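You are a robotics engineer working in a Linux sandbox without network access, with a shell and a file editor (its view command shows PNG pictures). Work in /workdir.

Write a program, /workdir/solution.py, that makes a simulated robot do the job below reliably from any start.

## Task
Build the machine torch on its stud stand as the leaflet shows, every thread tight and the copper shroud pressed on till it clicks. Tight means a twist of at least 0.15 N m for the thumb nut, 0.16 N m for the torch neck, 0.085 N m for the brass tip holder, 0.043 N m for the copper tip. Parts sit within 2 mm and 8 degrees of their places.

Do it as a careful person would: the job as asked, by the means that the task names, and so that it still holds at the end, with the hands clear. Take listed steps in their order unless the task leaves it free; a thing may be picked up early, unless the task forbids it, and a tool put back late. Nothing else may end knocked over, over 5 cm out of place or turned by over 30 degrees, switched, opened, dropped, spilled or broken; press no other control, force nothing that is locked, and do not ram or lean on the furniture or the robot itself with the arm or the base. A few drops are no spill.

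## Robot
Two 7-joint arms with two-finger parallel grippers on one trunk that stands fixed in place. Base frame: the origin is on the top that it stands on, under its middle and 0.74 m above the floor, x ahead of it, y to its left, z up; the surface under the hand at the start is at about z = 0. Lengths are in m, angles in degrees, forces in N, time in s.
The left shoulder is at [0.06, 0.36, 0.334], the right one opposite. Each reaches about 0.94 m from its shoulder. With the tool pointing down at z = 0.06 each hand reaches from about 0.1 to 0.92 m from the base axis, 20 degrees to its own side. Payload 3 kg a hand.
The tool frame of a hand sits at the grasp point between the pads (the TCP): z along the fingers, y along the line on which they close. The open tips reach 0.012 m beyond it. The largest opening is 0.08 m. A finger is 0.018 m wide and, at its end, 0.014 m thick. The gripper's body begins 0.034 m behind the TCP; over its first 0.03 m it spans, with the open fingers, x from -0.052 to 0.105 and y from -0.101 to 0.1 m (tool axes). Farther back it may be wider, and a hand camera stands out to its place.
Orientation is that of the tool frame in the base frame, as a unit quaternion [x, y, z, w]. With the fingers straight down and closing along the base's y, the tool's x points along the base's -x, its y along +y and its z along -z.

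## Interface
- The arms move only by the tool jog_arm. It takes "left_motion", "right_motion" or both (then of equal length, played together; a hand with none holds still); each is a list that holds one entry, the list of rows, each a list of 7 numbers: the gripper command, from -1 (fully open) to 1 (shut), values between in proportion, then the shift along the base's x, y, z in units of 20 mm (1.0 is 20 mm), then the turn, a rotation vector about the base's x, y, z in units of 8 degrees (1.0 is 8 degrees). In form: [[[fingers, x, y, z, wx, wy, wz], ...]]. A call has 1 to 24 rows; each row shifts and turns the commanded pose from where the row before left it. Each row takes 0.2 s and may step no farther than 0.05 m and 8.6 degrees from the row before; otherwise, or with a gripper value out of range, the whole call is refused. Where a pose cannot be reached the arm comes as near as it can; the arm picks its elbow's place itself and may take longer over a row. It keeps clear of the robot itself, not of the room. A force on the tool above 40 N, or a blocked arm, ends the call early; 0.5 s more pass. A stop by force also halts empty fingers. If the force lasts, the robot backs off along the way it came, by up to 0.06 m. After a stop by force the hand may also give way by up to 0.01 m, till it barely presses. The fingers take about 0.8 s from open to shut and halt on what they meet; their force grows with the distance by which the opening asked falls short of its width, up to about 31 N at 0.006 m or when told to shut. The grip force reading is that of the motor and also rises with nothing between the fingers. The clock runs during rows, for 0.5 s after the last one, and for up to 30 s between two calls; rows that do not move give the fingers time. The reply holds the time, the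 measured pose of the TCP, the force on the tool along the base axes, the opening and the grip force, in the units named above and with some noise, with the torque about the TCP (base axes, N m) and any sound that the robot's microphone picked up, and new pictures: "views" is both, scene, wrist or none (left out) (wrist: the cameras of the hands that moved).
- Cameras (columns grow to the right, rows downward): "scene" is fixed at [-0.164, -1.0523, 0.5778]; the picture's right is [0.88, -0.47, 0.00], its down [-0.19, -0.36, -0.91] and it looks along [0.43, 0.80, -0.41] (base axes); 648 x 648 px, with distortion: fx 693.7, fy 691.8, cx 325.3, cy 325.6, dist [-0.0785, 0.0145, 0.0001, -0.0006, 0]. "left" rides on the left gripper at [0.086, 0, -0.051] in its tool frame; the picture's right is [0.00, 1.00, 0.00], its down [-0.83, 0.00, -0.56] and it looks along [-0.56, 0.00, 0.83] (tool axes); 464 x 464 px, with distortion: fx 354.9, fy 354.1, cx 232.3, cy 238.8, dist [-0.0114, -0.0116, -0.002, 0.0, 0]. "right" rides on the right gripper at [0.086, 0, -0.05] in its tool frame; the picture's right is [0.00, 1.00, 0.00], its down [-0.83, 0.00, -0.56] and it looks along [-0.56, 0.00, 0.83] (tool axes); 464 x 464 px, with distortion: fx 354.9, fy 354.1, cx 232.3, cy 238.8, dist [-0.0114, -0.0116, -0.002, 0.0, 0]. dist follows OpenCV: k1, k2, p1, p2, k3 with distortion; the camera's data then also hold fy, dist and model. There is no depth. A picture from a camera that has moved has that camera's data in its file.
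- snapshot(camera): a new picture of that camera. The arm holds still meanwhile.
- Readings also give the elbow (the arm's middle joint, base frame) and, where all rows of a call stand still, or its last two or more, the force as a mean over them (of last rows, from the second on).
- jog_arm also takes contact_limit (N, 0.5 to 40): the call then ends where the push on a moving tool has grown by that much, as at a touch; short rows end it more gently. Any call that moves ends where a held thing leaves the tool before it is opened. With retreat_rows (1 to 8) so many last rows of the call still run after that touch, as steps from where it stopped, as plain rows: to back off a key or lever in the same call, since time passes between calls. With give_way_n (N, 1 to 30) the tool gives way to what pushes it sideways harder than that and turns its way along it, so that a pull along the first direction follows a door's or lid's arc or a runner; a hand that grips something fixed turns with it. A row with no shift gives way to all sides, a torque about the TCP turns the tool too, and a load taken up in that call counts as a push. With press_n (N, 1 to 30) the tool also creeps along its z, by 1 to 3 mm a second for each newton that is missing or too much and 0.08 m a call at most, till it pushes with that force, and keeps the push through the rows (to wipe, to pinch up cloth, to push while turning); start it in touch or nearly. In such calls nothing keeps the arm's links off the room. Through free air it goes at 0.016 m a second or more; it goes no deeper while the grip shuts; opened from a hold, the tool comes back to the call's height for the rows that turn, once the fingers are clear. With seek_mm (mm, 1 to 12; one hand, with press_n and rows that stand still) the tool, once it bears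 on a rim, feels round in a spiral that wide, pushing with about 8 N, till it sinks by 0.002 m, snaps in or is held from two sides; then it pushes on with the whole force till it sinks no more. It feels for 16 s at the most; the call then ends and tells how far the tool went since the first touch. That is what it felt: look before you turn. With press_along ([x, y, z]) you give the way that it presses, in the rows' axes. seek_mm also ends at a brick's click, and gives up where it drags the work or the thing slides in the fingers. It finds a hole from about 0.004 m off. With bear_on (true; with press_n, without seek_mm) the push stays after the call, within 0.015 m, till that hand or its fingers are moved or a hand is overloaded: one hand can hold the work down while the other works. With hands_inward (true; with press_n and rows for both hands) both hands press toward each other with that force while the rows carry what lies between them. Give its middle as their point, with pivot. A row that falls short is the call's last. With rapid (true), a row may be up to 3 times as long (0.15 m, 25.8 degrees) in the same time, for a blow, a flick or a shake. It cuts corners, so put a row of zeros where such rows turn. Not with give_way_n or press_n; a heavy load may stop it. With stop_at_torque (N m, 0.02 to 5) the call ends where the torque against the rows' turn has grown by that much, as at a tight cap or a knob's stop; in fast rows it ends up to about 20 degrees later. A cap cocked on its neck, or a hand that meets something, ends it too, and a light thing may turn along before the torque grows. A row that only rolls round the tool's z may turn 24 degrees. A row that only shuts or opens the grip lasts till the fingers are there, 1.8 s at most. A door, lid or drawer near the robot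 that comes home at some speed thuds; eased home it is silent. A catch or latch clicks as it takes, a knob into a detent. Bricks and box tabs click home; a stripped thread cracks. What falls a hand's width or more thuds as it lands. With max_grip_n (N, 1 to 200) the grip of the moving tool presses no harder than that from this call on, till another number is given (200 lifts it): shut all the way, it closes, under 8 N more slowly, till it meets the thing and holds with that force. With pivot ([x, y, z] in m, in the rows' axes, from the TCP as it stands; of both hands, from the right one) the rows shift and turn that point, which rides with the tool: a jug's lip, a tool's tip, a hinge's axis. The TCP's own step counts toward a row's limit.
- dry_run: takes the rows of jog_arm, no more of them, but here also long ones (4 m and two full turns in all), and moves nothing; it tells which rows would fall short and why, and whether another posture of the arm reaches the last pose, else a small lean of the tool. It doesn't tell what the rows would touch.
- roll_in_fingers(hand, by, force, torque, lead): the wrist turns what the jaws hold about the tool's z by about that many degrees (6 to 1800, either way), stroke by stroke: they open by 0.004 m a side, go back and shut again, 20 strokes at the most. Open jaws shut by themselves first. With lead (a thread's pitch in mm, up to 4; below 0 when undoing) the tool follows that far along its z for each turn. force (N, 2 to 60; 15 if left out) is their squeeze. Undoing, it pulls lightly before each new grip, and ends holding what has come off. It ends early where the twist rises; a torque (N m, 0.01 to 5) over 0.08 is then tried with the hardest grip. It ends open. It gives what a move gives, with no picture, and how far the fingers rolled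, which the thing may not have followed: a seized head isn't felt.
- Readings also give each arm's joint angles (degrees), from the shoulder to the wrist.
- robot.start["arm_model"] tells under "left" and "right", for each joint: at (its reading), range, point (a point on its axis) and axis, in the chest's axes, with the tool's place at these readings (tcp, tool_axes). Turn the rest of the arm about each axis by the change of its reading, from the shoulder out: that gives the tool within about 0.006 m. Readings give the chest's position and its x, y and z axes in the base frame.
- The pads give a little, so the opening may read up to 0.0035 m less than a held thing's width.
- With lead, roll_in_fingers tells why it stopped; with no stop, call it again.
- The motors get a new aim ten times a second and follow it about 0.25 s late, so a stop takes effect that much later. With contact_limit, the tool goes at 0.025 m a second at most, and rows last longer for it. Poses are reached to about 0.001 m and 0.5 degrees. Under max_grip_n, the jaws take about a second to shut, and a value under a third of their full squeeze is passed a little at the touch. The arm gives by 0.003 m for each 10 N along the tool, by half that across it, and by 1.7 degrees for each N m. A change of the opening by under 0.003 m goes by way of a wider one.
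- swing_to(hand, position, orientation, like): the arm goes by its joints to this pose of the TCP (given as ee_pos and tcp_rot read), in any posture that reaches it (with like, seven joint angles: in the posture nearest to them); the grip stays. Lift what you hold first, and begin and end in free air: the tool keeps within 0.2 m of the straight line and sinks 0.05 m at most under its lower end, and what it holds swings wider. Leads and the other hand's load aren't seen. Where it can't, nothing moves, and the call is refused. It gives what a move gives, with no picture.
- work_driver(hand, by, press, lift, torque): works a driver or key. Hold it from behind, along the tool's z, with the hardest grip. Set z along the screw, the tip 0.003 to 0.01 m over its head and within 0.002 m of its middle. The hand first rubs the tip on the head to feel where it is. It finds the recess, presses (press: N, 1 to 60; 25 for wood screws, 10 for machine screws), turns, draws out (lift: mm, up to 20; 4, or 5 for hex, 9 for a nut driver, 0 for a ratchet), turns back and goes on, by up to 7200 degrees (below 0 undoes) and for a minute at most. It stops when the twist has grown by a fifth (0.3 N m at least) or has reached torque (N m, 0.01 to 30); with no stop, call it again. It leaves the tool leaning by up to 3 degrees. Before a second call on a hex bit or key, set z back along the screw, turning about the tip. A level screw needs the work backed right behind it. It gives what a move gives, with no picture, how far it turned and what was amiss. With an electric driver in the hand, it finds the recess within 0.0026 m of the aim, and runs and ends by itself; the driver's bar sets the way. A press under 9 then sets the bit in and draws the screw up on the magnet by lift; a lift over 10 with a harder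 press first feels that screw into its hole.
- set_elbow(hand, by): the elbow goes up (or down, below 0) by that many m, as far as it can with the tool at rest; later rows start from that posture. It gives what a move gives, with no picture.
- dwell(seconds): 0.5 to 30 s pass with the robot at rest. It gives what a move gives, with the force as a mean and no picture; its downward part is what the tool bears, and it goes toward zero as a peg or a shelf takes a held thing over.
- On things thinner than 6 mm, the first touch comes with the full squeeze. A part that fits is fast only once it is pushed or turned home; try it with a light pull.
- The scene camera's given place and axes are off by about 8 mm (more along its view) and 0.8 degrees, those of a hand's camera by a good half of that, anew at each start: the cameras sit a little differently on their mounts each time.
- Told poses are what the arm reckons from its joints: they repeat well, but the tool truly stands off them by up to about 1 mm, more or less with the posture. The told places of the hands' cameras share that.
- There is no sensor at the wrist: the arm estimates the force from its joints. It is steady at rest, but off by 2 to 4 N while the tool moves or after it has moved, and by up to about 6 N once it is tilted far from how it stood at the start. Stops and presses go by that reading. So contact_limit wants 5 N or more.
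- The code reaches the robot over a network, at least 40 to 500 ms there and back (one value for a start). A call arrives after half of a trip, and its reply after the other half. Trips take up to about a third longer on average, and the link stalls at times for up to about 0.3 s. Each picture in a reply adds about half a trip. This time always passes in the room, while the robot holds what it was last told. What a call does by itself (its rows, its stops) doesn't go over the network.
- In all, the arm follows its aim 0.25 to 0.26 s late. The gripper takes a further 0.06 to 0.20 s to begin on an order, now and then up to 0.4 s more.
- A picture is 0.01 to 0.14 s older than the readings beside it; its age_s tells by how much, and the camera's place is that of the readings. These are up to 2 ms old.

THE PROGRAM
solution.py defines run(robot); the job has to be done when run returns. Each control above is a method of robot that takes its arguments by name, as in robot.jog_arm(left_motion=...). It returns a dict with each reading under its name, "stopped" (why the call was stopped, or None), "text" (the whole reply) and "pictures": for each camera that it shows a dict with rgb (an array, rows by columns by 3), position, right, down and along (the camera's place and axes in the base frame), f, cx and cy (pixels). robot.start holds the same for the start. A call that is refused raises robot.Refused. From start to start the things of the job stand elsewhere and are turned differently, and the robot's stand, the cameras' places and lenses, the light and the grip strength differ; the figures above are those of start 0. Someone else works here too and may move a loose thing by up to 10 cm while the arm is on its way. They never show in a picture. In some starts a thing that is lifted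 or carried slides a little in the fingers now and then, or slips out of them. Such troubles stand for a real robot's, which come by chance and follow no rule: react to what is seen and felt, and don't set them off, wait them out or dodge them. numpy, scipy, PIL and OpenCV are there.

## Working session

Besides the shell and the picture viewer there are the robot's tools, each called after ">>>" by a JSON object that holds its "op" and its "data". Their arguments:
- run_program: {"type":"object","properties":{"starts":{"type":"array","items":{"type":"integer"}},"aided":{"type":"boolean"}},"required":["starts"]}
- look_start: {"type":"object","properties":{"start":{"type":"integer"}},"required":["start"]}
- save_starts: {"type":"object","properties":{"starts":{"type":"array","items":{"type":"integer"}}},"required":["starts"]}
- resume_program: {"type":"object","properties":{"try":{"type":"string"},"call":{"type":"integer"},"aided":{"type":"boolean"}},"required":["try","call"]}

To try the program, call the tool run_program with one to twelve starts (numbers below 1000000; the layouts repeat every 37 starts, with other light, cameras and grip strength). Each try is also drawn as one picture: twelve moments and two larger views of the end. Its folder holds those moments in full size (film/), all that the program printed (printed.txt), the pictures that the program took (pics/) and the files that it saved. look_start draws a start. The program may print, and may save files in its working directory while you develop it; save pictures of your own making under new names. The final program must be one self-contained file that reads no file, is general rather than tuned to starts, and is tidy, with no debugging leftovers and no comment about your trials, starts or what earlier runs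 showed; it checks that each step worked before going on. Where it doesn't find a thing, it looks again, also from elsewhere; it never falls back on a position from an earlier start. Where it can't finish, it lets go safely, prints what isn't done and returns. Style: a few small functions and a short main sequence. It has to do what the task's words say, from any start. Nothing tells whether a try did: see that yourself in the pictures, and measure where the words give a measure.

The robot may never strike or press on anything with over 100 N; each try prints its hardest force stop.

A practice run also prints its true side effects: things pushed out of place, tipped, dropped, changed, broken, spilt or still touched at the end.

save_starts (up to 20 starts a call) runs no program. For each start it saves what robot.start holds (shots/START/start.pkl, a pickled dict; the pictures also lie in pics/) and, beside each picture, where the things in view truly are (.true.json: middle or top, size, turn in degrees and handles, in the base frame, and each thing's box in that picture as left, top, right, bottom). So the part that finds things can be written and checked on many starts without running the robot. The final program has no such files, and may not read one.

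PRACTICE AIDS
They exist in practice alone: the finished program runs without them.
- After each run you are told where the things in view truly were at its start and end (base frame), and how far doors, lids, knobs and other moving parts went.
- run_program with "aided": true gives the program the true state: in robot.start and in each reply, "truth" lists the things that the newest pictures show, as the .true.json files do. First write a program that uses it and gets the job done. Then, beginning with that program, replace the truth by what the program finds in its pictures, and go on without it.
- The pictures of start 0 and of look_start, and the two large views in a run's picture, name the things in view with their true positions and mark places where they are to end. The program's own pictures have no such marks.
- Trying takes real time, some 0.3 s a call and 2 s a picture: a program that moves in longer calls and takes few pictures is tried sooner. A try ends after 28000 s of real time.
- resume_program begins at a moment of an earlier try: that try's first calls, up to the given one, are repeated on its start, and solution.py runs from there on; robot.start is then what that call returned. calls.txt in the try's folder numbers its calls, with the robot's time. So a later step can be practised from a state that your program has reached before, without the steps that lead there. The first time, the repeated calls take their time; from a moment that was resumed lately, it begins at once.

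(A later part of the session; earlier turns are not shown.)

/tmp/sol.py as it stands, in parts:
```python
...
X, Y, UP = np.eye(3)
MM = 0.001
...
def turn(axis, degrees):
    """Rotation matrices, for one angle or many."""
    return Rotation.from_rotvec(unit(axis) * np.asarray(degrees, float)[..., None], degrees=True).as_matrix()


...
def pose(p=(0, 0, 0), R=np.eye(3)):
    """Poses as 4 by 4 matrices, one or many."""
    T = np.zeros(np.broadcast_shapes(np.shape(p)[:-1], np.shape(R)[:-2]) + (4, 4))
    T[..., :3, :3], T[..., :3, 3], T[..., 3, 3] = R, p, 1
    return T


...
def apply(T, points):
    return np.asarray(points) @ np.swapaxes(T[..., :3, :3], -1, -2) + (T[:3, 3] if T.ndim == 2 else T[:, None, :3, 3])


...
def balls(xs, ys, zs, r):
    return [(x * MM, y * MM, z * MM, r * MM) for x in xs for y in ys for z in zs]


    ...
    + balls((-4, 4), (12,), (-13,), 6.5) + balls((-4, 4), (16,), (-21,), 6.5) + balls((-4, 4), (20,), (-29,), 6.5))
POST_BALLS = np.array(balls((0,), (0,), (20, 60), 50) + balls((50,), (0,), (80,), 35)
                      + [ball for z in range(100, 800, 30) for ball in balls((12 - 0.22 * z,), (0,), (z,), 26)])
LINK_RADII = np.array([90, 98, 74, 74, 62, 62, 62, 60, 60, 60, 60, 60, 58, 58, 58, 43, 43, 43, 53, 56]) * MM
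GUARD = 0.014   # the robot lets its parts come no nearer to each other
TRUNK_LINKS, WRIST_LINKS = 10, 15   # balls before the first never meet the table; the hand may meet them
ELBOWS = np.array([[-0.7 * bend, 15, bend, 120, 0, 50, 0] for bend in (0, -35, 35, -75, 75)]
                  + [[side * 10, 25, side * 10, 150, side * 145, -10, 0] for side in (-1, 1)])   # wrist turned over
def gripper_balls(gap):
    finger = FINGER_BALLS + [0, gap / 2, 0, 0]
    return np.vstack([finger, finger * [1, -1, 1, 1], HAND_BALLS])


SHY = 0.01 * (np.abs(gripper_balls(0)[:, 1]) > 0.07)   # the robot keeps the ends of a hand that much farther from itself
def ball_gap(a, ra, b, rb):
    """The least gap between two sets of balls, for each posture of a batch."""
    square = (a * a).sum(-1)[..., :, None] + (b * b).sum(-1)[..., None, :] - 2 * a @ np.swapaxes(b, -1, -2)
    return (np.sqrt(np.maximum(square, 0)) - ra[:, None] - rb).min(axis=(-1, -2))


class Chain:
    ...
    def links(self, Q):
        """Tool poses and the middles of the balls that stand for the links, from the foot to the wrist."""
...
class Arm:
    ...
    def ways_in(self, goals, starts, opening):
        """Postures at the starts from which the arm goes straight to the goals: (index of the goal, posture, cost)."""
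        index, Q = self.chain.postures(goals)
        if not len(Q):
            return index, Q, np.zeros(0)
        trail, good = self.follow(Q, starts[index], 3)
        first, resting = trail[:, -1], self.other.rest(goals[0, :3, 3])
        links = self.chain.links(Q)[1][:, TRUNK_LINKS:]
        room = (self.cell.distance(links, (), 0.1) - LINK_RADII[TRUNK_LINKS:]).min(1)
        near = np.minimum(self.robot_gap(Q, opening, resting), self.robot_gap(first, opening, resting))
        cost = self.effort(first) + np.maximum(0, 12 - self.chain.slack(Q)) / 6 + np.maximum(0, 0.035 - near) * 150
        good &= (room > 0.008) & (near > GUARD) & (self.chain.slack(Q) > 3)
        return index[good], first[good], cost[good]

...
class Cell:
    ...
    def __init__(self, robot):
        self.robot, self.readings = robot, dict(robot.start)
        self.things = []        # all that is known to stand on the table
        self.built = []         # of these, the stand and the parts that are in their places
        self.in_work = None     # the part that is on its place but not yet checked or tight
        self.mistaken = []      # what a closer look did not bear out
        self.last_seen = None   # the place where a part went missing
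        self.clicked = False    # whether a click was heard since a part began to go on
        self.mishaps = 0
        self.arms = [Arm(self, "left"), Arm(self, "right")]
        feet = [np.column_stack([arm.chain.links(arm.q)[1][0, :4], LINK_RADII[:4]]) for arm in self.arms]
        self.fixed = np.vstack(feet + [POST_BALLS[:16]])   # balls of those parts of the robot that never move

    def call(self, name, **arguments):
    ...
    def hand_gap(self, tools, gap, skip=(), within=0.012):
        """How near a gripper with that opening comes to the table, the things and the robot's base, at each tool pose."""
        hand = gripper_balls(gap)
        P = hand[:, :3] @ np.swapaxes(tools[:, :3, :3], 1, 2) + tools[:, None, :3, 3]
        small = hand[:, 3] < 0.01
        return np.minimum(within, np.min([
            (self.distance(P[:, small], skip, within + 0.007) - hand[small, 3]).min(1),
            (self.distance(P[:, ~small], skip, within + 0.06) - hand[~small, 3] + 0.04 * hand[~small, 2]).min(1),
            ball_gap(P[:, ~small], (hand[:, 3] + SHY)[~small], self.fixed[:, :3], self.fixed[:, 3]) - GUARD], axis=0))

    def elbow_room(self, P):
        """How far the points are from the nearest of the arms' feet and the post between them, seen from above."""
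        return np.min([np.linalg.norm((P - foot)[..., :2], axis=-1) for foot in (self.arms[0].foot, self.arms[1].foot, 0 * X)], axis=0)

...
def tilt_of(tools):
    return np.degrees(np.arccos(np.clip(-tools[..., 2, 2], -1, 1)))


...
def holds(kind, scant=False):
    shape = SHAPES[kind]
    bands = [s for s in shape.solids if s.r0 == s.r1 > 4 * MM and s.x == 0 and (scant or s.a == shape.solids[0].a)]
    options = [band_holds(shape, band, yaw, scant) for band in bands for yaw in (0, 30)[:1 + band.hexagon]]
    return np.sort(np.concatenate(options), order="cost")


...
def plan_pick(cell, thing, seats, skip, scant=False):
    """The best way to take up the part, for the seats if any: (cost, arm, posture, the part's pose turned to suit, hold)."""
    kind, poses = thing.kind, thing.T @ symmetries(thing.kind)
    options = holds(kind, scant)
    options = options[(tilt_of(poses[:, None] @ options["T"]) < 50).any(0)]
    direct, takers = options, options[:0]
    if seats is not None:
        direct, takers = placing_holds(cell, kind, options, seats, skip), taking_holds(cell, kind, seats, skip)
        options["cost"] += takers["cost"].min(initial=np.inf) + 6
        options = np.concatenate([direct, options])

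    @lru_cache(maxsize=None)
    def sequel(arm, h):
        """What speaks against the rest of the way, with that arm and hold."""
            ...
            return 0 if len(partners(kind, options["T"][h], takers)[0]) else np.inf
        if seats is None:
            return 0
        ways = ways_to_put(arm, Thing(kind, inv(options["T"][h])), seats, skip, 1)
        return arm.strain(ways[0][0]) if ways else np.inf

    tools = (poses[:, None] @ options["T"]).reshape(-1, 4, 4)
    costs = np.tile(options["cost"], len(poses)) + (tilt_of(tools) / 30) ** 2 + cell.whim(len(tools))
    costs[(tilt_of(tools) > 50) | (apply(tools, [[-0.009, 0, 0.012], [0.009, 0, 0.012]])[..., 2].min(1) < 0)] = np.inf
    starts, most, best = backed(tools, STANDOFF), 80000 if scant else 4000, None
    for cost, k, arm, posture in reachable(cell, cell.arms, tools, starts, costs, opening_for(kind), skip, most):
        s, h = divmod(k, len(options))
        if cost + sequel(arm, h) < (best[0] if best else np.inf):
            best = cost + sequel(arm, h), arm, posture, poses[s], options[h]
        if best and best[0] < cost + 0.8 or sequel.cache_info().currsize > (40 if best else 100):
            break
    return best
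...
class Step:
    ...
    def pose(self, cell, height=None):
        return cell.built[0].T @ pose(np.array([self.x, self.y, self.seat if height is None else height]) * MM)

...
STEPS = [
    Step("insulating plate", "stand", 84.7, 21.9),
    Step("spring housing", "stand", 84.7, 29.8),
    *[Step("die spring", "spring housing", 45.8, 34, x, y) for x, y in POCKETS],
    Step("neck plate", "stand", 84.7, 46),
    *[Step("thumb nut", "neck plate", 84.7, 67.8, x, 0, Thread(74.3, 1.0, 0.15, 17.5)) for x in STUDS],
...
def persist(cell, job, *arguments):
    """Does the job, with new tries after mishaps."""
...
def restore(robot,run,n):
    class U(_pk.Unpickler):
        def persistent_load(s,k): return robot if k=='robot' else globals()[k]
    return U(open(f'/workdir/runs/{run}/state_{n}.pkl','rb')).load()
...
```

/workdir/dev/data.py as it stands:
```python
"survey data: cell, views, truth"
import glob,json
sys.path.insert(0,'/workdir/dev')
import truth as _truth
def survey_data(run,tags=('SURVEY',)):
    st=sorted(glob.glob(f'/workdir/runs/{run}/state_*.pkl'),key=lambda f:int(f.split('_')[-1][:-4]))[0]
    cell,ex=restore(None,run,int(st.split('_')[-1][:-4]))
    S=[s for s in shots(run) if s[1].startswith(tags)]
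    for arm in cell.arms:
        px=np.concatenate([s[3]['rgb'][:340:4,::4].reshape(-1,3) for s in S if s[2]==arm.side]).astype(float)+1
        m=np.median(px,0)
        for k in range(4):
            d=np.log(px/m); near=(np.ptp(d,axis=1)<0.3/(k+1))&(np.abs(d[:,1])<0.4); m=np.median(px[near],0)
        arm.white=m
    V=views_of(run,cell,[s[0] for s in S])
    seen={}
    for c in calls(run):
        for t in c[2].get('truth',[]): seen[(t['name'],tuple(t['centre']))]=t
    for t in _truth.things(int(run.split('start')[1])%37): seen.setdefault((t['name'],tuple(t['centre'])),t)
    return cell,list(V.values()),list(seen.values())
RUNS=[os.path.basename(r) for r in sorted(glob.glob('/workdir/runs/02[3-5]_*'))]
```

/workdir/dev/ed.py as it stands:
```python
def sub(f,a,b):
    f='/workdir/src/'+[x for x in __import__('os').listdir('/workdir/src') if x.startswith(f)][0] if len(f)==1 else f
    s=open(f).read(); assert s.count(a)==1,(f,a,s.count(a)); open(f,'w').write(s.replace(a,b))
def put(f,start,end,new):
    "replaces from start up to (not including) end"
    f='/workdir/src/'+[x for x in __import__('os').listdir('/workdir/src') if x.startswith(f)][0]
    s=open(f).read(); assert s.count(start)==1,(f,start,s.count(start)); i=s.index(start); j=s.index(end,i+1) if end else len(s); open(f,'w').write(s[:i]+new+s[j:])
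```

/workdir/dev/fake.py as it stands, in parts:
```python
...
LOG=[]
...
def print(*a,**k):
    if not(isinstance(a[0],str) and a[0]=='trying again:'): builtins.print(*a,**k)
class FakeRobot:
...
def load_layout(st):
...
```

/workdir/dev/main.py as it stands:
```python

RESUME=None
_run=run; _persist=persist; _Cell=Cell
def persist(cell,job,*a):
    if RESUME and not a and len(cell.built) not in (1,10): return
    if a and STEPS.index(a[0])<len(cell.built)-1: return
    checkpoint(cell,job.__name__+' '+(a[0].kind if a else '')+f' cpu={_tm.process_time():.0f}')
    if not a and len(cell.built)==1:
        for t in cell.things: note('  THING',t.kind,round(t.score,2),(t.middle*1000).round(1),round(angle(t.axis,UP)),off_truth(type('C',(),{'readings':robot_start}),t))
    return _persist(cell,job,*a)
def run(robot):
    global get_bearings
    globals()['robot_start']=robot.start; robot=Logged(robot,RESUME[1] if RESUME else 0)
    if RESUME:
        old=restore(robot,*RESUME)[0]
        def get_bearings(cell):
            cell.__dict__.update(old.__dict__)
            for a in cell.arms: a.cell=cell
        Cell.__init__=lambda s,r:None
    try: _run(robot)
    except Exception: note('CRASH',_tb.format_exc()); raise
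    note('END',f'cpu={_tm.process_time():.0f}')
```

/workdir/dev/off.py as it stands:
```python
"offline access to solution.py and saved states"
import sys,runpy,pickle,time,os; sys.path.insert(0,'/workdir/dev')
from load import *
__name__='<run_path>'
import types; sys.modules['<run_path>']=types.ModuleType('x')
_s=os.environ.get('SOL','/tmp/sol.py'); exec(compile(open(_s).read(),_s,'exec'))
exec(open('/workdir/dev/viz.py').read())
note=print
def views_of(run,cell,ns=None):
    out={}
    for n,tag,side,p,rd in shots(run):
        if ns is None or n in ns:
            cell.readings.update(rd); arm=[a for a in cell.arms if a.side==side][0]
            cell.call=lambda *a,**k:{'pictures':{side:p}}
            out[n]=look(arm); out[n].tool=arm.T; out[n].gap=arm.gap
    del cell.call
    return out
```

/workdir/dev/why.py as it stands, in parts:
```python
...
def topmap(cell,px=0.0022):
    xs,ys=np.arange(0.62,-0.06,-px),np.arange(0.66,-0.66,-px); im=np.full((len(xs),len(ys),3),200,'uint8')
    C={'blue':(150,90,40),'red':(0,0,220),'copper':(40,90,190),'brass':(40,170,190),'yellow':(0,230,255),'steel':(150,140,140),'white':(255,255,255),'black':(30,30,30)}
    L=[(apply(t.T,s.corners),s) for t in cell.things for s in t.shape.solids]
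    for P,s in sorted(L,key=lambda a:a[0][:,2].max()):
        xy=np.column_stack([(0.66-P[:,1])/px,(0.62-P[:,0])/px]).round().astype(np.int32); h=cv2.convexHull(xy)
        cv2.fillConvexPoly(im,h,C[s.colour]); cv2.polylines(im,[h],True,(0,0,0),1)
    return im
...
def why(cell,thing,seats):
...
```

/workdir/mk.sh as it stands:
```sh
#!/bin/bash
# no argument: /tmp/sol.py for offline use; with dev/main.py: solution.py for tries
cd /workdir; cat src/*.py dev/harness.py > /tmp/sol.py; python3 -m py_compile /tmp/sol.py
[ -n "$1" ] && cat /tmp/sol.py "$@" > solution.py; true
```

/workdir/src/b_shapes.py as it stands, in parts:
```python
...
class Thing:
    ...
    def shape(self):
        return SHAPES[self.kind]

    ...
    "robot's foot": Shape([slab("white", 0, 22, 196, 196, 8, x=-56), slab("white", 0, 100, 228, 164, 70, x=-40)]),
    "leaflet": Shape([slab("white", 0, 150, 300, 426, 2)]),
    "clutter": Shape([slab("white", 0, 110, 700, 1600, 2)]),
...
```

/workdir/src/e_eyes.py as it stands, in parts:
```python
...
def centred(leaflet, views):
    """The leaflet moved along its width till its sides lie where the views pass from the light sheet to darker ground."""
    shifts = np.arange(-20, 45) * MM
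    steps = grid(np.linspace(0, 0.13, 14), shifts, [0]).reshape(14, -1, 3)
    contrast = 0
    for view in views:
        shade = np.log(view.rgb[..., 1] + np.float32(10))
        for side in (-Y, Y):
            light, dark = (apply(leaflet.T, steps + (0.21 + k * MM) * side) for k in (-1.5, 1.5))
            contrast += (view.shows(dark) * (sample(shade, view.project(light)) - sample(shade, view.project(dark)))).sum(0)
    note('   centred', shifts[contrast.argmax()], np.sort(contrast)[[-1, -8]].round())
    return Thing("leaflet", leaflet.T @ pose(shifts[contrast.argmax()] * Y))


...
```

```bash
cd /workdir && python3 - <<'E'
exec(open('dev/ed.py').read())
sub('e','shifts = np.arange(-20, 45) * MM','shifts = np.arange(-30, 70) * MM')
sub('b','300, 426, 2','300, 428, 2')
E
cat dev/guard.py; ls -la /tmp/guard.pkl; grep -a "would meet" runs/032_start157/log.txt | head -3 | cut -c1-600
```

```text
exec(open('/workdir/dev/off.py').read())
import glob
def label(i,n):
    if i<20: return f'L{i}'
    k=i-20-2*len(FINGER_BALLS)
    return 'fing' if k<0 else 'H'+str((HAND_BALLS[k,:3]*1000).round().astype(int).tolist())
def pairs(arm,top=2):
    P,r=arm.body(arm.q,arm.gap,arm.T); P=P[0]; th,tr=arm.other.body(arm.other.q,arm.other.gap,arm.other.T); out=[]
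    for name,a,F,fr in (('own',16,P[:9],r[:9]),('other',7,th[0],tr),('post',7,POST_BALLS[:,:3],POST_BALLS[:,3])):
        d=np.linalg.norm(P[a:,None]-F[None],axis=2)-r[a:,None]-fr
        for lo,hi in ((0,20-a),(20-a,len(d))):
            i,j=np.unravel_index(d[lo:hi].argmin(),d[lo:hi].shape); i+=lo
            out.append((round(d[i,j]*1000),name,label(i+a,len(r)),label(j,0) if name!='post' else j,(P[i+a]*1000).round().astype(int).tolist()))
    return sorted(out)[:top]
rows=[]
for run in sorted(os.path.basename(r) for r in glob.glob('/workdir/runs/0[23][0-9]_*') if os.path.basename(r)[:3]>='028'):
    states=sorted(int(f.split('_')[-1][:-4]) for f in glob.glob(f'/workdir/runs/{run}/state_*.pkl'))
    if not states: continue
    try: cell=restore(None,run,states[0])[0]
    except Exception as e: continue
    for c in calls(run):
        if not isinstance(c[2],dict): continue
        cell.readings.update({k:v for k,v in c[2].items() if k!='pictures'})
        if c[0] not in('jog_arm','swing_to'): continue
        side=c[1].get('hand') or ('left' if 'left_motion' in c[1] else 'right'); arm=cell.arms[side=='right']
        hit='would meet' in c[2]['text']
        if hit or cell.elbow_room(arm.T[:3,3])<0.19:
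            m=re.search(r'would meet ([^;]*); short by ([0-9.]+)',c[2]['text'])
            rows.append(dict(run=run,n=c[3],side=side,hit=hit,what=m and m.groups(),q=arm.q,oq=arm.other.q,T=arm.T,gap=arm.gap,pairs=pairs(arm),aim=c[1]))
pickle.dump(rows,open('/tmp/guard.pkl','wb'))
for r in rows:
    if r['hit']: print(r['run'][:3]+r['run'][9:],r['n'],r['side'][0],r['what'] and r['what'][1],r['what'] and r['what'][0][:12],int(r['oq'][0]),r['pairs'])
-rw-r--r-- 1 agent agent 1166230 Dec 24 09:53 /tmp/guard.pkl
#127 t=232.7 rt=409 jog_arm {'left_motion': '1x[0.06, -0.3, 0.011, -0.52, 0.0, -0.0, 0.0]', 'contact_limit': 8} p=[0.182, -0.3914, 0.0563] F=[-1.4, 0.7, 1.0] M=[0.28, -0.21, 0.04] g=0.0376 0.2N  {'left hand out of reach, approached as far as the arm can': "row 1 (row 1: the arm would meet the robot's body; short by 0.011 m and 0.0 degrees)"} 
#160 t=298.9 rt=534 jog_arm {'left_motion': '1x[0.06, -0.3, -0.007, -0.52, 0.0, 0.0, 0.0]', 'contact_limit': 8} p=[0.1827, -0.3909, 0.0583] F=[-1.2, -0.2, 0.6] M=[0.13, -0.34, 0.1] g=0.0376 0.1N  {'left hand out of reach, approached as far as the arm can': "row 1 (row 1: the arm would meet the robot's body; short by 0.012 m and 0.0 degrees)"} 
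#194 t=367.6 rt=640 jog_arm {'left_motion': '1x[0.06, -0.3, -0.004, -0.52, 0.0, 0.0, 0.0]', 'contact_limit': 8} p=[0.1833, -0.3886, 0.0804] F=[-1.3, 1.8, 1.8] M=[0.15, -0.26, 0.07] g=0.0376 0.0N  {'left hand out of reach, approached as far as the arm can': "row 1 (row 1: the arm would meet the robot's body; short by 0.012 m and 0.0 degrees)"} 
```

```bash
cd /workdir && ./mk.sh && cat > /tmp/g2.py <<'E'
exec(open('/workdir/dev/off.py').read())
rows=pickle.load(open('/tmp/guard.pkl','rb'))
feet=np.array([[0.06,0.36,0],[0.06,-0.36,0]])
FB=np.array([[*f[:2],z,r] for f in feet for z,r in ((0.05,0.09),(0.095,0.09),(0.14,0.074),(0.21,0.074))]+[[f[0]-0.08,f[1],0.05,0.098] for f in feet])
for name,F in (('feet',FB),('post',POST_BALLS[:16])):
    out=[]
    for r in rows:
        g=ball_gap(apply(r['T'],[[0,0,-0.027]]),np.array([0.036]),F[:,:3],F[:,3])
        out.append((round(float(g)*1000,1),r['hit'],r['run'][:3]+r['run'][9:],r['n'],(r['T'][:3,3]*1000).round().tolist(),round(float(tilt_of(r['T']))),r['pairs'][0][0]))
    out.sort(); print(name)
    seen={}
    for o in out:
        if o[0]<24 and seen.setdefault((o[2],o[1]),0)<3: seen[o[2],o[1]]+=1; print('  ',o)
E
python3 /tmp/g2.py
```

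```text
feet
   (12.9, False, '032157', 1294, [182.0, -390.0, 74.0], 30, 8)
   (12.9, True, '032157', 1120, [182.0, -390.0, 75.0], 30, 5)
   (13.1, False, '032157', 1121, [182.0, -390.0, 75.0], 30, 5)
   (13.2, False, '032157', 1011, [182.0, -390.0, 72.0], 30, 8)
   (13.4, True, '032157', 1226, [183.0, -389.0, 76.0], 30, 13)
   (13.4, True, '032157', 1295, [182.0, -390.0, 74.0], 30, 8)
   (14.9, False, '030101', 537, [97.0, 238.0, 30.0], 30, 17)
   (15.0, False, '030101', 538, [97.0, 238.0, 30.0], 30, 17)
   (15.6, True, '02976', 1303, [181.0, -322.0, 45.0], 30, 22)
   (15.9, False, '02976', 1304, [181.0, -322.0, 45.0], 30, 22)
   (15.9, True, '02976', 1279, [182.0, -323.0, 45.0], 30, 19)
   (16.0, False, '02976', 1280, [182.0, -322.0, 45.0], 30, 19)
   (16.6, False, '030101', 539, [98.0, 238.0, 44.0], 30, 23)
   (17.1, False, '032173', 471, [177.0, 308.0, 68.0], 33, 22)
   (17.2, False, '02976', 1329, [183.0, -322.0, 56.0], 30, 14)
   (18.7, False, '02937', 353, [167.0, -289.0, 106.0], 27, 25)
   (20.8, False, '03087', 852, [189.0, -312.0, 71.0], 20, 28)
   (20.9, False, '03087', 853, [189.0, -312.0, 71.0], 20, 28)
   (21.5, True, '03087', 851, [190.0, -312.0, 72.0], 20, 28)
   (21.7, False, '03087', 797, [190.0, -312.0, 68.0], 20, 27)
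   (21.7, True, '03087', 796, [190.0, -312.0, 68.0], 20, 27)
   (22.2, True, '03087', 824, [190.0, -312.0, 72.0], 20, 25)
   (22.3, False, '032173', 470, [180.0, 307.0, 98.0], 33, 33)
post
```

```bash
cd /workdir && python3 - <<'E'
exec(open('dev/ed.py').read())
sub('d','''        feet = [np.column_stack([arm.chain.links(arm.q)[1][0, :4], LINK_RADII[:4]]) for arm in self.arms]
        self.fixed = np.vstack(feet + [POST_BALLS[:16]])   # balls of those parts of the robot that never move
''','''        feet = [np.column_stack([arm.chain.links(arm.q)[1][0, :4], LINK_RADII[:4]]) for arm in self.arms]
        self.fixed = np.vstack([*feet, *(foot[0] + [0, 0, 0.045, 0] for foot in feet), POST_BALLS[:16]])   # the parts that never move
''')
sub('d','''            ball_gap(P[:, ~small], (hand[:, 3] + SHY)[~small], self.fixed[:, :3], self.fixed[:, 3]) - GUARD], axis=0))''','''            ball_gap(P[:, ~small], (hand[:, 3] + SHY)[~small], self.fixed[:, :3], self.fixed[:, 3]) - GUARD,
            ball_gap(apply(tools, FIST[:, :3]), FIST[:, 3], self.fixed[:, :3], self.fixed[:, 3]) - GUARD], axis=0))''')
sub('d','''POST_BALLS = np.array(''','''FIST = np.array(balls((0,), (0,), (-27,), 37))   # the room that the robot reckons for its fingers, near its base
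POST_BALLS = np.array(''')
sub('d','np.maximum(0, 0.035 - near) * 150\n','np.maximum(0, 0.035 - near) * 150 * (1 + self.cell.mishaps)\n')
E
./mk.sh; cat > /tmp/g3.py <<'E'
exec(open('/workdir/dev/off.py').read())
rows=pickle.load(open('/tmp/guard.pkl','rb'))
feet=np.array([[0.06,0.36,0],[0.06,-0.36,0]])
A=np.array([[*f[:2],0.095,0.09] for f in feet]); B=np.array([[*f[:2],z,r] for f in feet for z,r in ((0.05,0.09),(0.14,0.074),(0.21,0.074))])
out=[]
for r in rows:
    h=gripper_balls(r['gap']); big=h[:,3]>=0.01
    g=[round(1000*float(ball_gap(apply(r['T'],h[big,:3]),(h[:,3]+SHY)[big],F[:,:3],F[:,3])),1) for F in (A,B)]
    out.append((*g,r['hit'],r['run'][:3]+r['run'][9:],r['n'],(r['T'][:3,3]*1000).round().tolist(),round(float(tilt_of(r['T'])))))
out.sort(); seen={}
for o in out:
    if o[0]<22 and seen.setdefault((o[2],o[3]),0)<2: seen[o[2],o[3]]+=1; print('  ',o)
E
python3 /tmp/g3.py; cat dev/fk.sh; dev/fk.sh 9,10 0,1 400
```

```text
   (-0.7, 14.1, False, '031144', 614, [212.0, -305.0, 17.0], 31)
   (-0.2, 14.5, False, '031144', 615, [212.0, -304.0, 16.0], 32)
   (9.0, 14.7, False, '02840', 282, [240.0, 300.0, 57.0], 58)
   (9.2, 25.1, False, '032157', 128, [182.0, -392.0, 56.0], 30)
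   (9.2, 25.1, True, '032157', 127, [182.0, -391.0, 56.0], 30)
   (9.3, 20.7, False, '032173', 1050, [142.0, -242.0, 28.0], 40)
   (9.4, 25.7, False, '032157', 159, [182.0, -391.0, 58.0], 30)
   (9.5, 20.9, False, '032173', 1052, [142.0, -242.0, 28.0], 40)
   (9.5, 20.9, True, '032173', 1051, [142.0, -242.0, 28.0], 40)
   (9.9, 25.9, True, '032157', 841, [183.0, -391.0, 57.0], 30)
   (10.3, 22.0, False, '02976', 1280, [182.0, -322.0, 45.0], 30)
   (10.3, 22.0, True, '02976', 1279, [182.0, -323.0, 45.0], 30)
   (10.6, 22.4, True, '02976', 1303, [181.0, -322.0, 45.0], 30)
   (10.9, 22.6, False, '02976', 1304, [181.0, -322.0, 45.0], 30)
   (11.1, 17.2, False, '030101', 537, [97.0, 238.0, 30.0], 30)
   (11.2, 17.2, False, '030101', 538, [97.0, 238.0, 30.0], 30)
   (11.5, 20.4, False, '032166', 471, [99.0, -178.0, 90.0], 0)
   (11.7, 11.9, False, '02844', 745, [190.0, -264.0, 88.0], 10)
   (11.9, 20.0, False, '02844', 245, [179.0, 273.0, 43.0], 10)
   (12.6, 27.4, False, '02843', 884, [164.0, -226.0, 70.0], 10)
   (12.7, 24.7, False, '02840', 281, [240.0, 300.0, 96.0], 58)
   (12.7, 27.6, False, '02843', 885, [165.0, -226.0, 70.0], 10)
   (13.3, 14.4, True, '02937', 400, [202.0, -304.0, 110.0], 23)
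   (13.5, 14.5, True, '02937', 376, [202.0, -304.0, 110.0], 23)
   (13.7, 20.8, True, '02948', 102, [222.0, -258.0, 91.0], 6)
   (13.8, 17.2, False, '02948', 118, [221.0, -265.0, 35.0], 10)
   (14.1, 21.2, True, '02948', 101, [221.0, -258.0, 91.0], 6)
   (14.2, 28.3, False, '03095', 328, [215.0, 415.0, 28.0], 30)
   (14.3, 19.3, True, '032184', 435, [236.0, -272.0, 102.0], 0)
   (14.3, 19.3, True, '032184', 436, [236.0, -272.0, 102.0], 0)
   (14.3, 28.6, False, '03075', 220, [196.0, 430.0, 21.0], 39)
   (14.3, 28.7, False, '03075', 221, [196.0, 430.0, 21.0], 39)
   (14.4, 19.8, True, '02982', 325, [183.0, 209.0, 100.0], 0)
   (14.5, 19.9, False, '031134', 253, [203.0, 349.0, 32.0], 20)
   (14.5, 19.9, True, '030100', 278, [240.0, 290.0, 99.0], 1)
   (14.6, 22.0, False, '02937', 223, [168.0, -446.0, 70.0], 70)
   (14.6, 29.2, False, '03095', 330, [214.0, 417.0, 27.0], 30)
   (14.7, 28.5, False, '03087', 797, [190.0, -312.0, 68.0], 20)
   (14.8, 20.2, True, '030100', 279, [240.0, 290.0, 99.0], 1)
   (14.8, 28.4, True, '03087', 796, [190.0, -312.0, 68.0], 20)
   (14.9, 19.8, True, '031128', 374, [186.0, 206.0, 102.0], 0)
   (14.9, 19.9, True, '031128', 375, [186.0, 206.0, 102.0], 0)
   (14.9, 28.5, False, '03087', 795, [190.0, -312.0, 68.0], 20)
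   (15.0, 18.0, False, '02937', 367, [173.0, -258.0, 106.0], 22)
   (15.0, 20.6, True, '031119', 283, [181.0, 206.0, 100.0], 0)
   (15.0, 20.6, True, '031119', 284, [181.0, 206.0, 100.0], 0)
   (15.2, 23.9, False, '032166', 257, [197.0, 320.0, 41.0], 20)
   (15.5, 18.4, True, '032160', 1092, [238.0, -273.0, 105.0], 2)
   (15.6, 27.7, True, '03087', 824, [190.0, -312.0, 72.0], 20)
   (15.8, 15.8, True, '031140', 982, [226.0, -306.0, 88.0], 20)
   (16.3, 16.4, False, '031134', 251, [203.0, 349.0, 17.0], 20)
   (16.4, 16.9, True, '032173', 273, [192.0, 213.0, 114.0], 0)
   (16.5, 14.8, False, '02948', 116, [221.0, -265.0, 21.0], 10)
   (16.5, 17.9, True, '031127', 880, [242.0, -319.0, 98.0], 10)
   (16.6, 18.0, True, '031127', 881, [242.0, -319.0, 98.0], 10)
   (16.6, 20.3, False, '032175', 1401, [142.0, -191.0, 105.0], 0)
   (17.0, 19.6, False, '032158', 251, [199.0, -337.0, 70.0], 35)
   (17.3, 23.4, False, '031112', 2071, [100.0, -220.0, 34.0], 20)
   (17.6, 23.7, False, '031112', 2072, [100.0, -220.0, 34.0], 20)
   (17.9, 20.5, False, '032178', 616, [185.0, -273.0, 29.0], 10)
   (18.3, 21.5, False, '03085', 117, [224.0, -264.0, 36.0], 10)
   (18.5, 21.1, True, '02982', 655, [261.0, 20.0, 82.0], 90)
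   (18.7, 19.0, False, '030105', 279, [181.0, 228.0, 102.0], 9)
   (19.4, 15.1, False, '02870', 221, [235.0, 380.0, 100.0], 20)
   (19.6, 22.0, False, '03085', 114, [225.0, -266.0, 33.0], 10)
   (19.7, 21.4, False, '032178', 613, [187.0, -272.0, 27.0], 10)
   (19.7, 28.7, False, '03094', 954, [127.0, -220.0, 47.0], 11)
   (19.9, 26.7, False, '032158', 307, [196.0, -336.0, 74.0], 47)
   (20.0, 25.1, False, '03094', 369, [113.0, 233.0, 28.0], 29)
   (20.0, 25.9, False, '031119', 985, [185.0, -239.0, 89.0], 10)
   (20.5, 23.8, False, '030100', 707, [207.0, -288.0, 36.0], 20)
   (20.5, 29.6, False, '032182', 1151, [195.0, -228.0, 92.0], 0)
   (20.5, 30.2, False, '032175', 469, [196.0, 399.0, 43.0], 30)
   (21.4, 22.9, False, '031140', 981, [225.0, -306.0, 88.0], 20)
#!/bin/bash
cd /workdir; ./mk.sh; export OMP_NUM_THREADS=1
python3 dev/fake.py $1 > /tmp/f1 2>&1 & python3 dev/fake.py $2 > /tmp/f2 2>&1; wait; cat /tmp/f1 /tmp/f2 | cut -c1-${3:-420}
9 FAILED  too many mishaps 173s calls 178 swings 178 ASIDE-neck ASIDE-neck the hands have no room for the torch neck ASIDE-neck ASIDE-neck ASIDE-neck ASIDE-neck ASIDE-neck ASIDE-neck ASIDE-neck ASIDE-neck ASIDE-neck ASIDE-neck ASIDE-neck ASIDE-neck ASIDE-neck ASIDE-neck ASIDE-neck ASIDE-neck ASIDE-neck ASIDE-neck ASIDE-neck ASIDE-neck ASIDE-neck ASIDE-neck
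10 ok 116s calls 673 swings 305 ASIDE-tip ASIDE-tip neck:12.6/p-100/t10 HO RAKE copper tip right [   8.  -19.   -0.  169.    1.   75. -204.] [ 33. -56.   0.] 35 44 SHORT right [   3.   -8.   -7.  167.   -9.   64. -208.] slide stroke tip:5.0/p40/t40 ASIDE-diffuser diffuser:1.6/p-170/t10 housing:3.3/p-10/t10 ring:2.1/p180/t0 shroud:5.1/p-20/t20
0 ok 141s calls 739 swings 359 ASIDE-nut ASIDE-nut RAKE thumb nut left [ 35.  81.  70.  64. -37.  72. -94.] [27. 59.  0.] 35 35 nut:5.9/p-20/t16 ASIDE-plate plate:2.8/p20/t16 ASIDE-spring spring:1.7/p180/t0 spring:10.9/p-100/t10 HO nut:4.3/p-10/t10 ring:5.0/p180/t0 holder:4.0/p-10/t10 tip:6.2/p-10/t10
1 ok 114s calls 712 swings 336 ASIDE-spring ASIDE-spring neck:4.4/p10/t10 RAKE die spring right [  44.   49.   37.   93.   -3.   38. -108.] [12. 33.  0.] 35 26 ASIDE-spring neck:3.8/p30/t30 RAKE die spring left [-12.  -3.   0. 159.  -2.  78. -14.] [ 7. 85.  0.] 25 54 spring:3.3/p170/t10 ASIDE-plate plate:4.2/p20/t20 spring:5.0/p170/t10 spring:6.7/p170/t10 ring:2.1/p180/t0 diffuser:6.4/p80/t13 tip:
```

```bash
cd /workdir && python3 - <<'E'
exec(open('dev/ed.py').read())
sub('d','''        self.fixed = np.vstack([*feet, *(foot[0] + [0, 0, 0.045, 0] for foot in feet), POST_BALLS[:16]])   # the parts that never move
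''','''        self.fixed = np.vstack(feet + [POST_BALLS[:16]])   # balls of those parts of the robot that never move
''')
sub('d',''' - GUARD,
            ball_gap(apply(tools, FIST[:, :3]), FIST[:, 3], self.fixed[:, :3], self.fixed[:, 3]) - GUARD], axis=0))''',''' - GUARD,
            *(np.linalg.norm(knuckles - arm.foot, axis=1) - KNUCKLE_GUARD for arm in self.arms)], axis=0))''')
sub('d','''        small = hand[:, 3] < 0.01
''','''        small, knuckles = hand[:, 3] < 0.01, (tools @ [0, 0, -0.027, 1])[:, :3]
        knuckles[:, 2] = np.maximum(knuckles[:, 2] - 0.095, 0)
''')
sub('d','''FIST = np.array(balls((0,), (0,), (-27,), 37))   # the room that the robot reckons for its fingers, near its base
''','')
sub('d','''GUARD = 0.014   # the robot lets its parts come no nearer to each other
''','''GUARD = 0.014           # the robot lets its parts come no nearer to each other
KNUCKLE_GUARD = 0.141   # nor the roots of the fingers to the middle of an arm's foot
''')
sub('f','''    options = holds(kind, scant)
    options = options[(tilt_of(poses[:, None] @ options["T"]) < 50).any(0)]
''','''    options, flattest = holds(kind, scant), 82 if scant else 50
    options = options[(tilt_of(poses[:, None] @ options["T"]) < flattest).any(0)]
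''')
sub('f','costs[(tilt_of(tools) > 50) |','costs[(tilt_of(tools) > flattest) |')
E
./mk.sh; cat > /tmp/t9.py <<'E'
import sys; sys.argv=['x']
exec(open('/workdir/dev/why.py').read())
def state(run,n):
    old=restore(None,run,n)[0]; old.robot=FakeRobot(old); return old
cell=load_layout('9'); neck=[t for t in cell.things if t.kind=='torch neck'][0]
print(neck.middle,cell.elbow_room(neck.middle))
for c in (cell,state('032_start157',sorted(int(f.split('_')[-1][:-4]) for f in glob.glob('/workdir/runs/032_start157/state_*.pkl'))[0])):
  neck=[t for t in c.things if t.kind=='torch neck'][0]; print(neck.middle,c.elbow_room(neck.middle))
  for sc in (False,True):
    t0=time.process_time(); p=plan_pick(c,neck,None,[neck],sc); print(sc,round(time.process_time()-t0,1),p and (p[0],p[1].side,p[2].round(),p[4]['pitch'],p[4]['T'][:3,3],(p[3]@p[4]['T'])[:3,2]))
o=holds('torch neck',True); print(len(o),len(holds('torch neck')))
cv2.imwrite('/tmp/a.png',topmap(cell))
c=state('032_start166',880); h=[t for t in c.loose if 'holder' in t.kind]; print([(t.middle,t.axis) for t in h], c.in_work)
E
python3 /tmp/t9.py
```

```text
[ 0.1708 -0.3897  0.0415] 0.11471018088076267
[ 0.1708 -0.3897  0.0415] 0.11471018088076267
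False 0.4 None
True 4.9 (np.float64(8.232138313475568), 'right', array([-16.,  14.,  -0., 153.,   0.,  73.,   0.]), np.float64(60.0), array([0.0075, 0.    , 0.0495]), array([-0.8332,  0.236 , -0.5   ]))
[ 0.1704 -0.3894  0.0419] 0.11428881165620516
False 0.2 None
True 3.1 (np.float64(8.256659532886491), 'right', array([-17.,  14.,  -0., 153.,   1.,  73.,   0.]), np.float64(60.0), array([0.0075, 0.    , 0.0495]), array([-0.8256,  0.2614, -0.5   ]))
12990 1972
[(array([0.2052, 0.1928, 0.012 ]), array([-0., -0.,  1.]))] None
```

View /tmp/a.png

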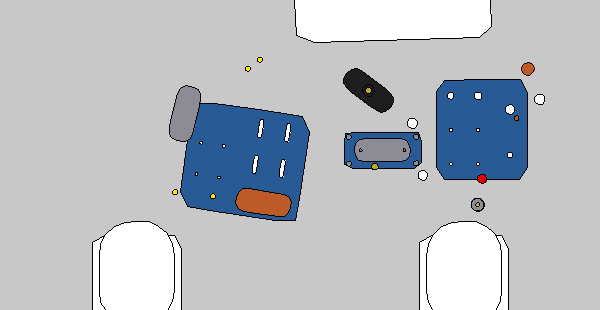

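```bash
cd /workdir && cat > /tmp/t18.py <<'E'
import sys; sys.argv=['x']
exec(open('/workdir/dev/why.py').read())
def state(run,n):
    old=restore(None,run,n)[0]; old.robot=FakeRobot(old); return old
for roll_ in (0,30):
  for yaw in (0,100,230):
    c=state('032_start166',880); h=[t for t in c.loose if 'holder' in t.kind][0]
    R=turn(UP,yaw)@turn(Y,90)@turn(UP,-90+roll_); h.T=pose([0.437,0.011,0.00645+roll_/30*0.001],R)@pose(-h.shape.middle)
    LOG.clear(); t0=time.process_time()
    try: persist(c,mount,STEPS[11]); r='ok'
    except Failed as e: r=str(e)
    print(roll_,yaw,r,round(time.process_time()-t0),[' '.join(map(str,a)) for a in LOG if a[0] in('PICK','HANDOVER','MISHAP','ASIDE','SHORT','GUARD')][:6],flush=True)
E
export OMP_NUM_THREADS=1; python3 /tmp/t18.py > /tmp/o18 2>&1 & V=1 python3 dev/fake.py 9 2>&1 | cut -c1-200; wait; cut -c1-420 /tmp/o18
```

```text
[4] ASIDE torch neck [ 0.171 -0.39   0.041]
[7] ASIDE torch neck [ 0.171 -0.39   0.041]
[11] PICK torch neck right 8.6 60.0 [ 7.5  0.  49.5] 60
[14] PICK torch neck right 1.1 60.0 [ 3.5  0.  15. ] 0
[23] ASIDE brass tip holder [ 0.254 -0.164  0.02 ]
[25] PICK brass tip holder left 3.3 0.0 [ 0.  0. 28.] 0
[38] PICK insulating plate left 5.8 10.0 [-29.3   0.   10.9] 10
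[39] PUT insulating plate left [ 66.  24.   0. 118.  -5.  48. -19.]
[41] PICK spring housing left 2.7 0.0 [-14.   0.  17.] 17
[41] PUT spring housing left [ 66.  22.  -0. 122.   0.  36. -24.]
[45] PICK die spring right 3.1 170.0 [ 0.7  0.  -2.4] 10
[46] PUT die spring right [  42.  -14.   -0.  168.    3.   36. -171.]
[49] PICK die spring right 4.9 -10.0 [-0.7  0.  26.4] 10
[49] PUT die spring right [  39.  -13.   -2.  167.   14.   32. -140.]
[51] PICK die spring left 1.6 0.0 [ 0.   0.  26.5] 0
[52] PUT die spring left [ 69.  25.   0. 116.   0.  39.  39.]
[54] PICK die spring left 1.5 0.0 [ 0.   0.  26.5] 0
[55] PUT die spring left [ 67.  26.  -0. 114.   0.  40. -83.]
[58] PICK neck plate left 1.6 0.0 [ 0.  0. 21.] 0
[60] PUT neck plate left [ 67.  24.  -0. 119.   0.  37. -23.]
[65] PICK thumb nut right 2.3 0.0 [ 0.   0.  15.8] 5
[65] PUT thumb nut right [  16.  -12.   33.  169.   18.   22. -193.]
[71] PICK thumb nut left 4.6 10.0 [ 4.7  0.  13.7] 10
[72] PUT thumb nut left [ 66.  33.   0. 102.  10.  51.  45.]
[87] PICK torch neck left 3.9 -60.0 [-3.5  0.  45.5] 0
[87] PUT torch neck left [  49.   45.    0.   83.   42.   98. -142.]
[92] PICK insulator ring right 7.4 170.0 [ 0.7  0.  -5.9] 10
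[93] PUT insulator ring right [  38.  -27.   -0.  167.   -2.   50. -186.]
[98] PICK brass tip holder left 1.1 0.0 [ 0.  0. 19.] 0
[99] PUT brass tip holder left [  67.   16.    0.  118.    0.   46. -128.]
[103] PICK gas diffuser left 3.0 0.0 [ 0.  0. 19.] 0
[105] MISHAP the hand finds no way to the gas diffuser
[109] PICK gas diffuser left 5.5 180.0 [ 0.  0. -1.] 0
[110] PUT gas diffuser left [ 67.  15.  -0. 118.   0.  48. -23.]
[113] PICK copper tip right 3.5 0.0 [ 0.   0.  19.7] 0
[113] PUT copper tip right [-16. -64.  62. 167.  57.  71.  71.]
[116] PICK copper shroud right 1.3 0.0 [ 0.  0. 31.] 0
[116] PUT copper shroud right [ -14.  -65.   55.  166.   50.   74. -197.]
9 ok 116s calls 658 swings 305 ASIDE-neck ASIDE-neck neck:8.6/p60/t60 neck:1.1/p60/t0 ASIDE-holder plate:5.8/p10/t10 spring:3.1/p170/t10 spring:4.9/p-10/t10 nut:4.6/p10/t10 neck:3.9/p-60/t0 ring:7.4/p
0 0 ok 6 ['PICK brass tip holder right 6.3 90.0 [ 6.9  4.  12. ] 0']
0 100 ok 5 ['PICK brass tip holder right 6.4 -90.0 [-6.9 -4.  12. ] 0']
0 230 ok 6 ['PICK brass tip holder right 6.5 -90.0 [-6.9 -4.  12. ] 0']
30 0 ok 6 ['PICK brass tip holder right 4.0 90.0 [ 8.  0. 12.] 0']
30 100 ok 5 ['PICK brass tip holder right 4.1 -90.0 [-8.  0. 12.] 0']
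30 230 ok 6 ['PICK brass tip holder right 4.2 -90.0 [-8.  0. 12.] 0']
```

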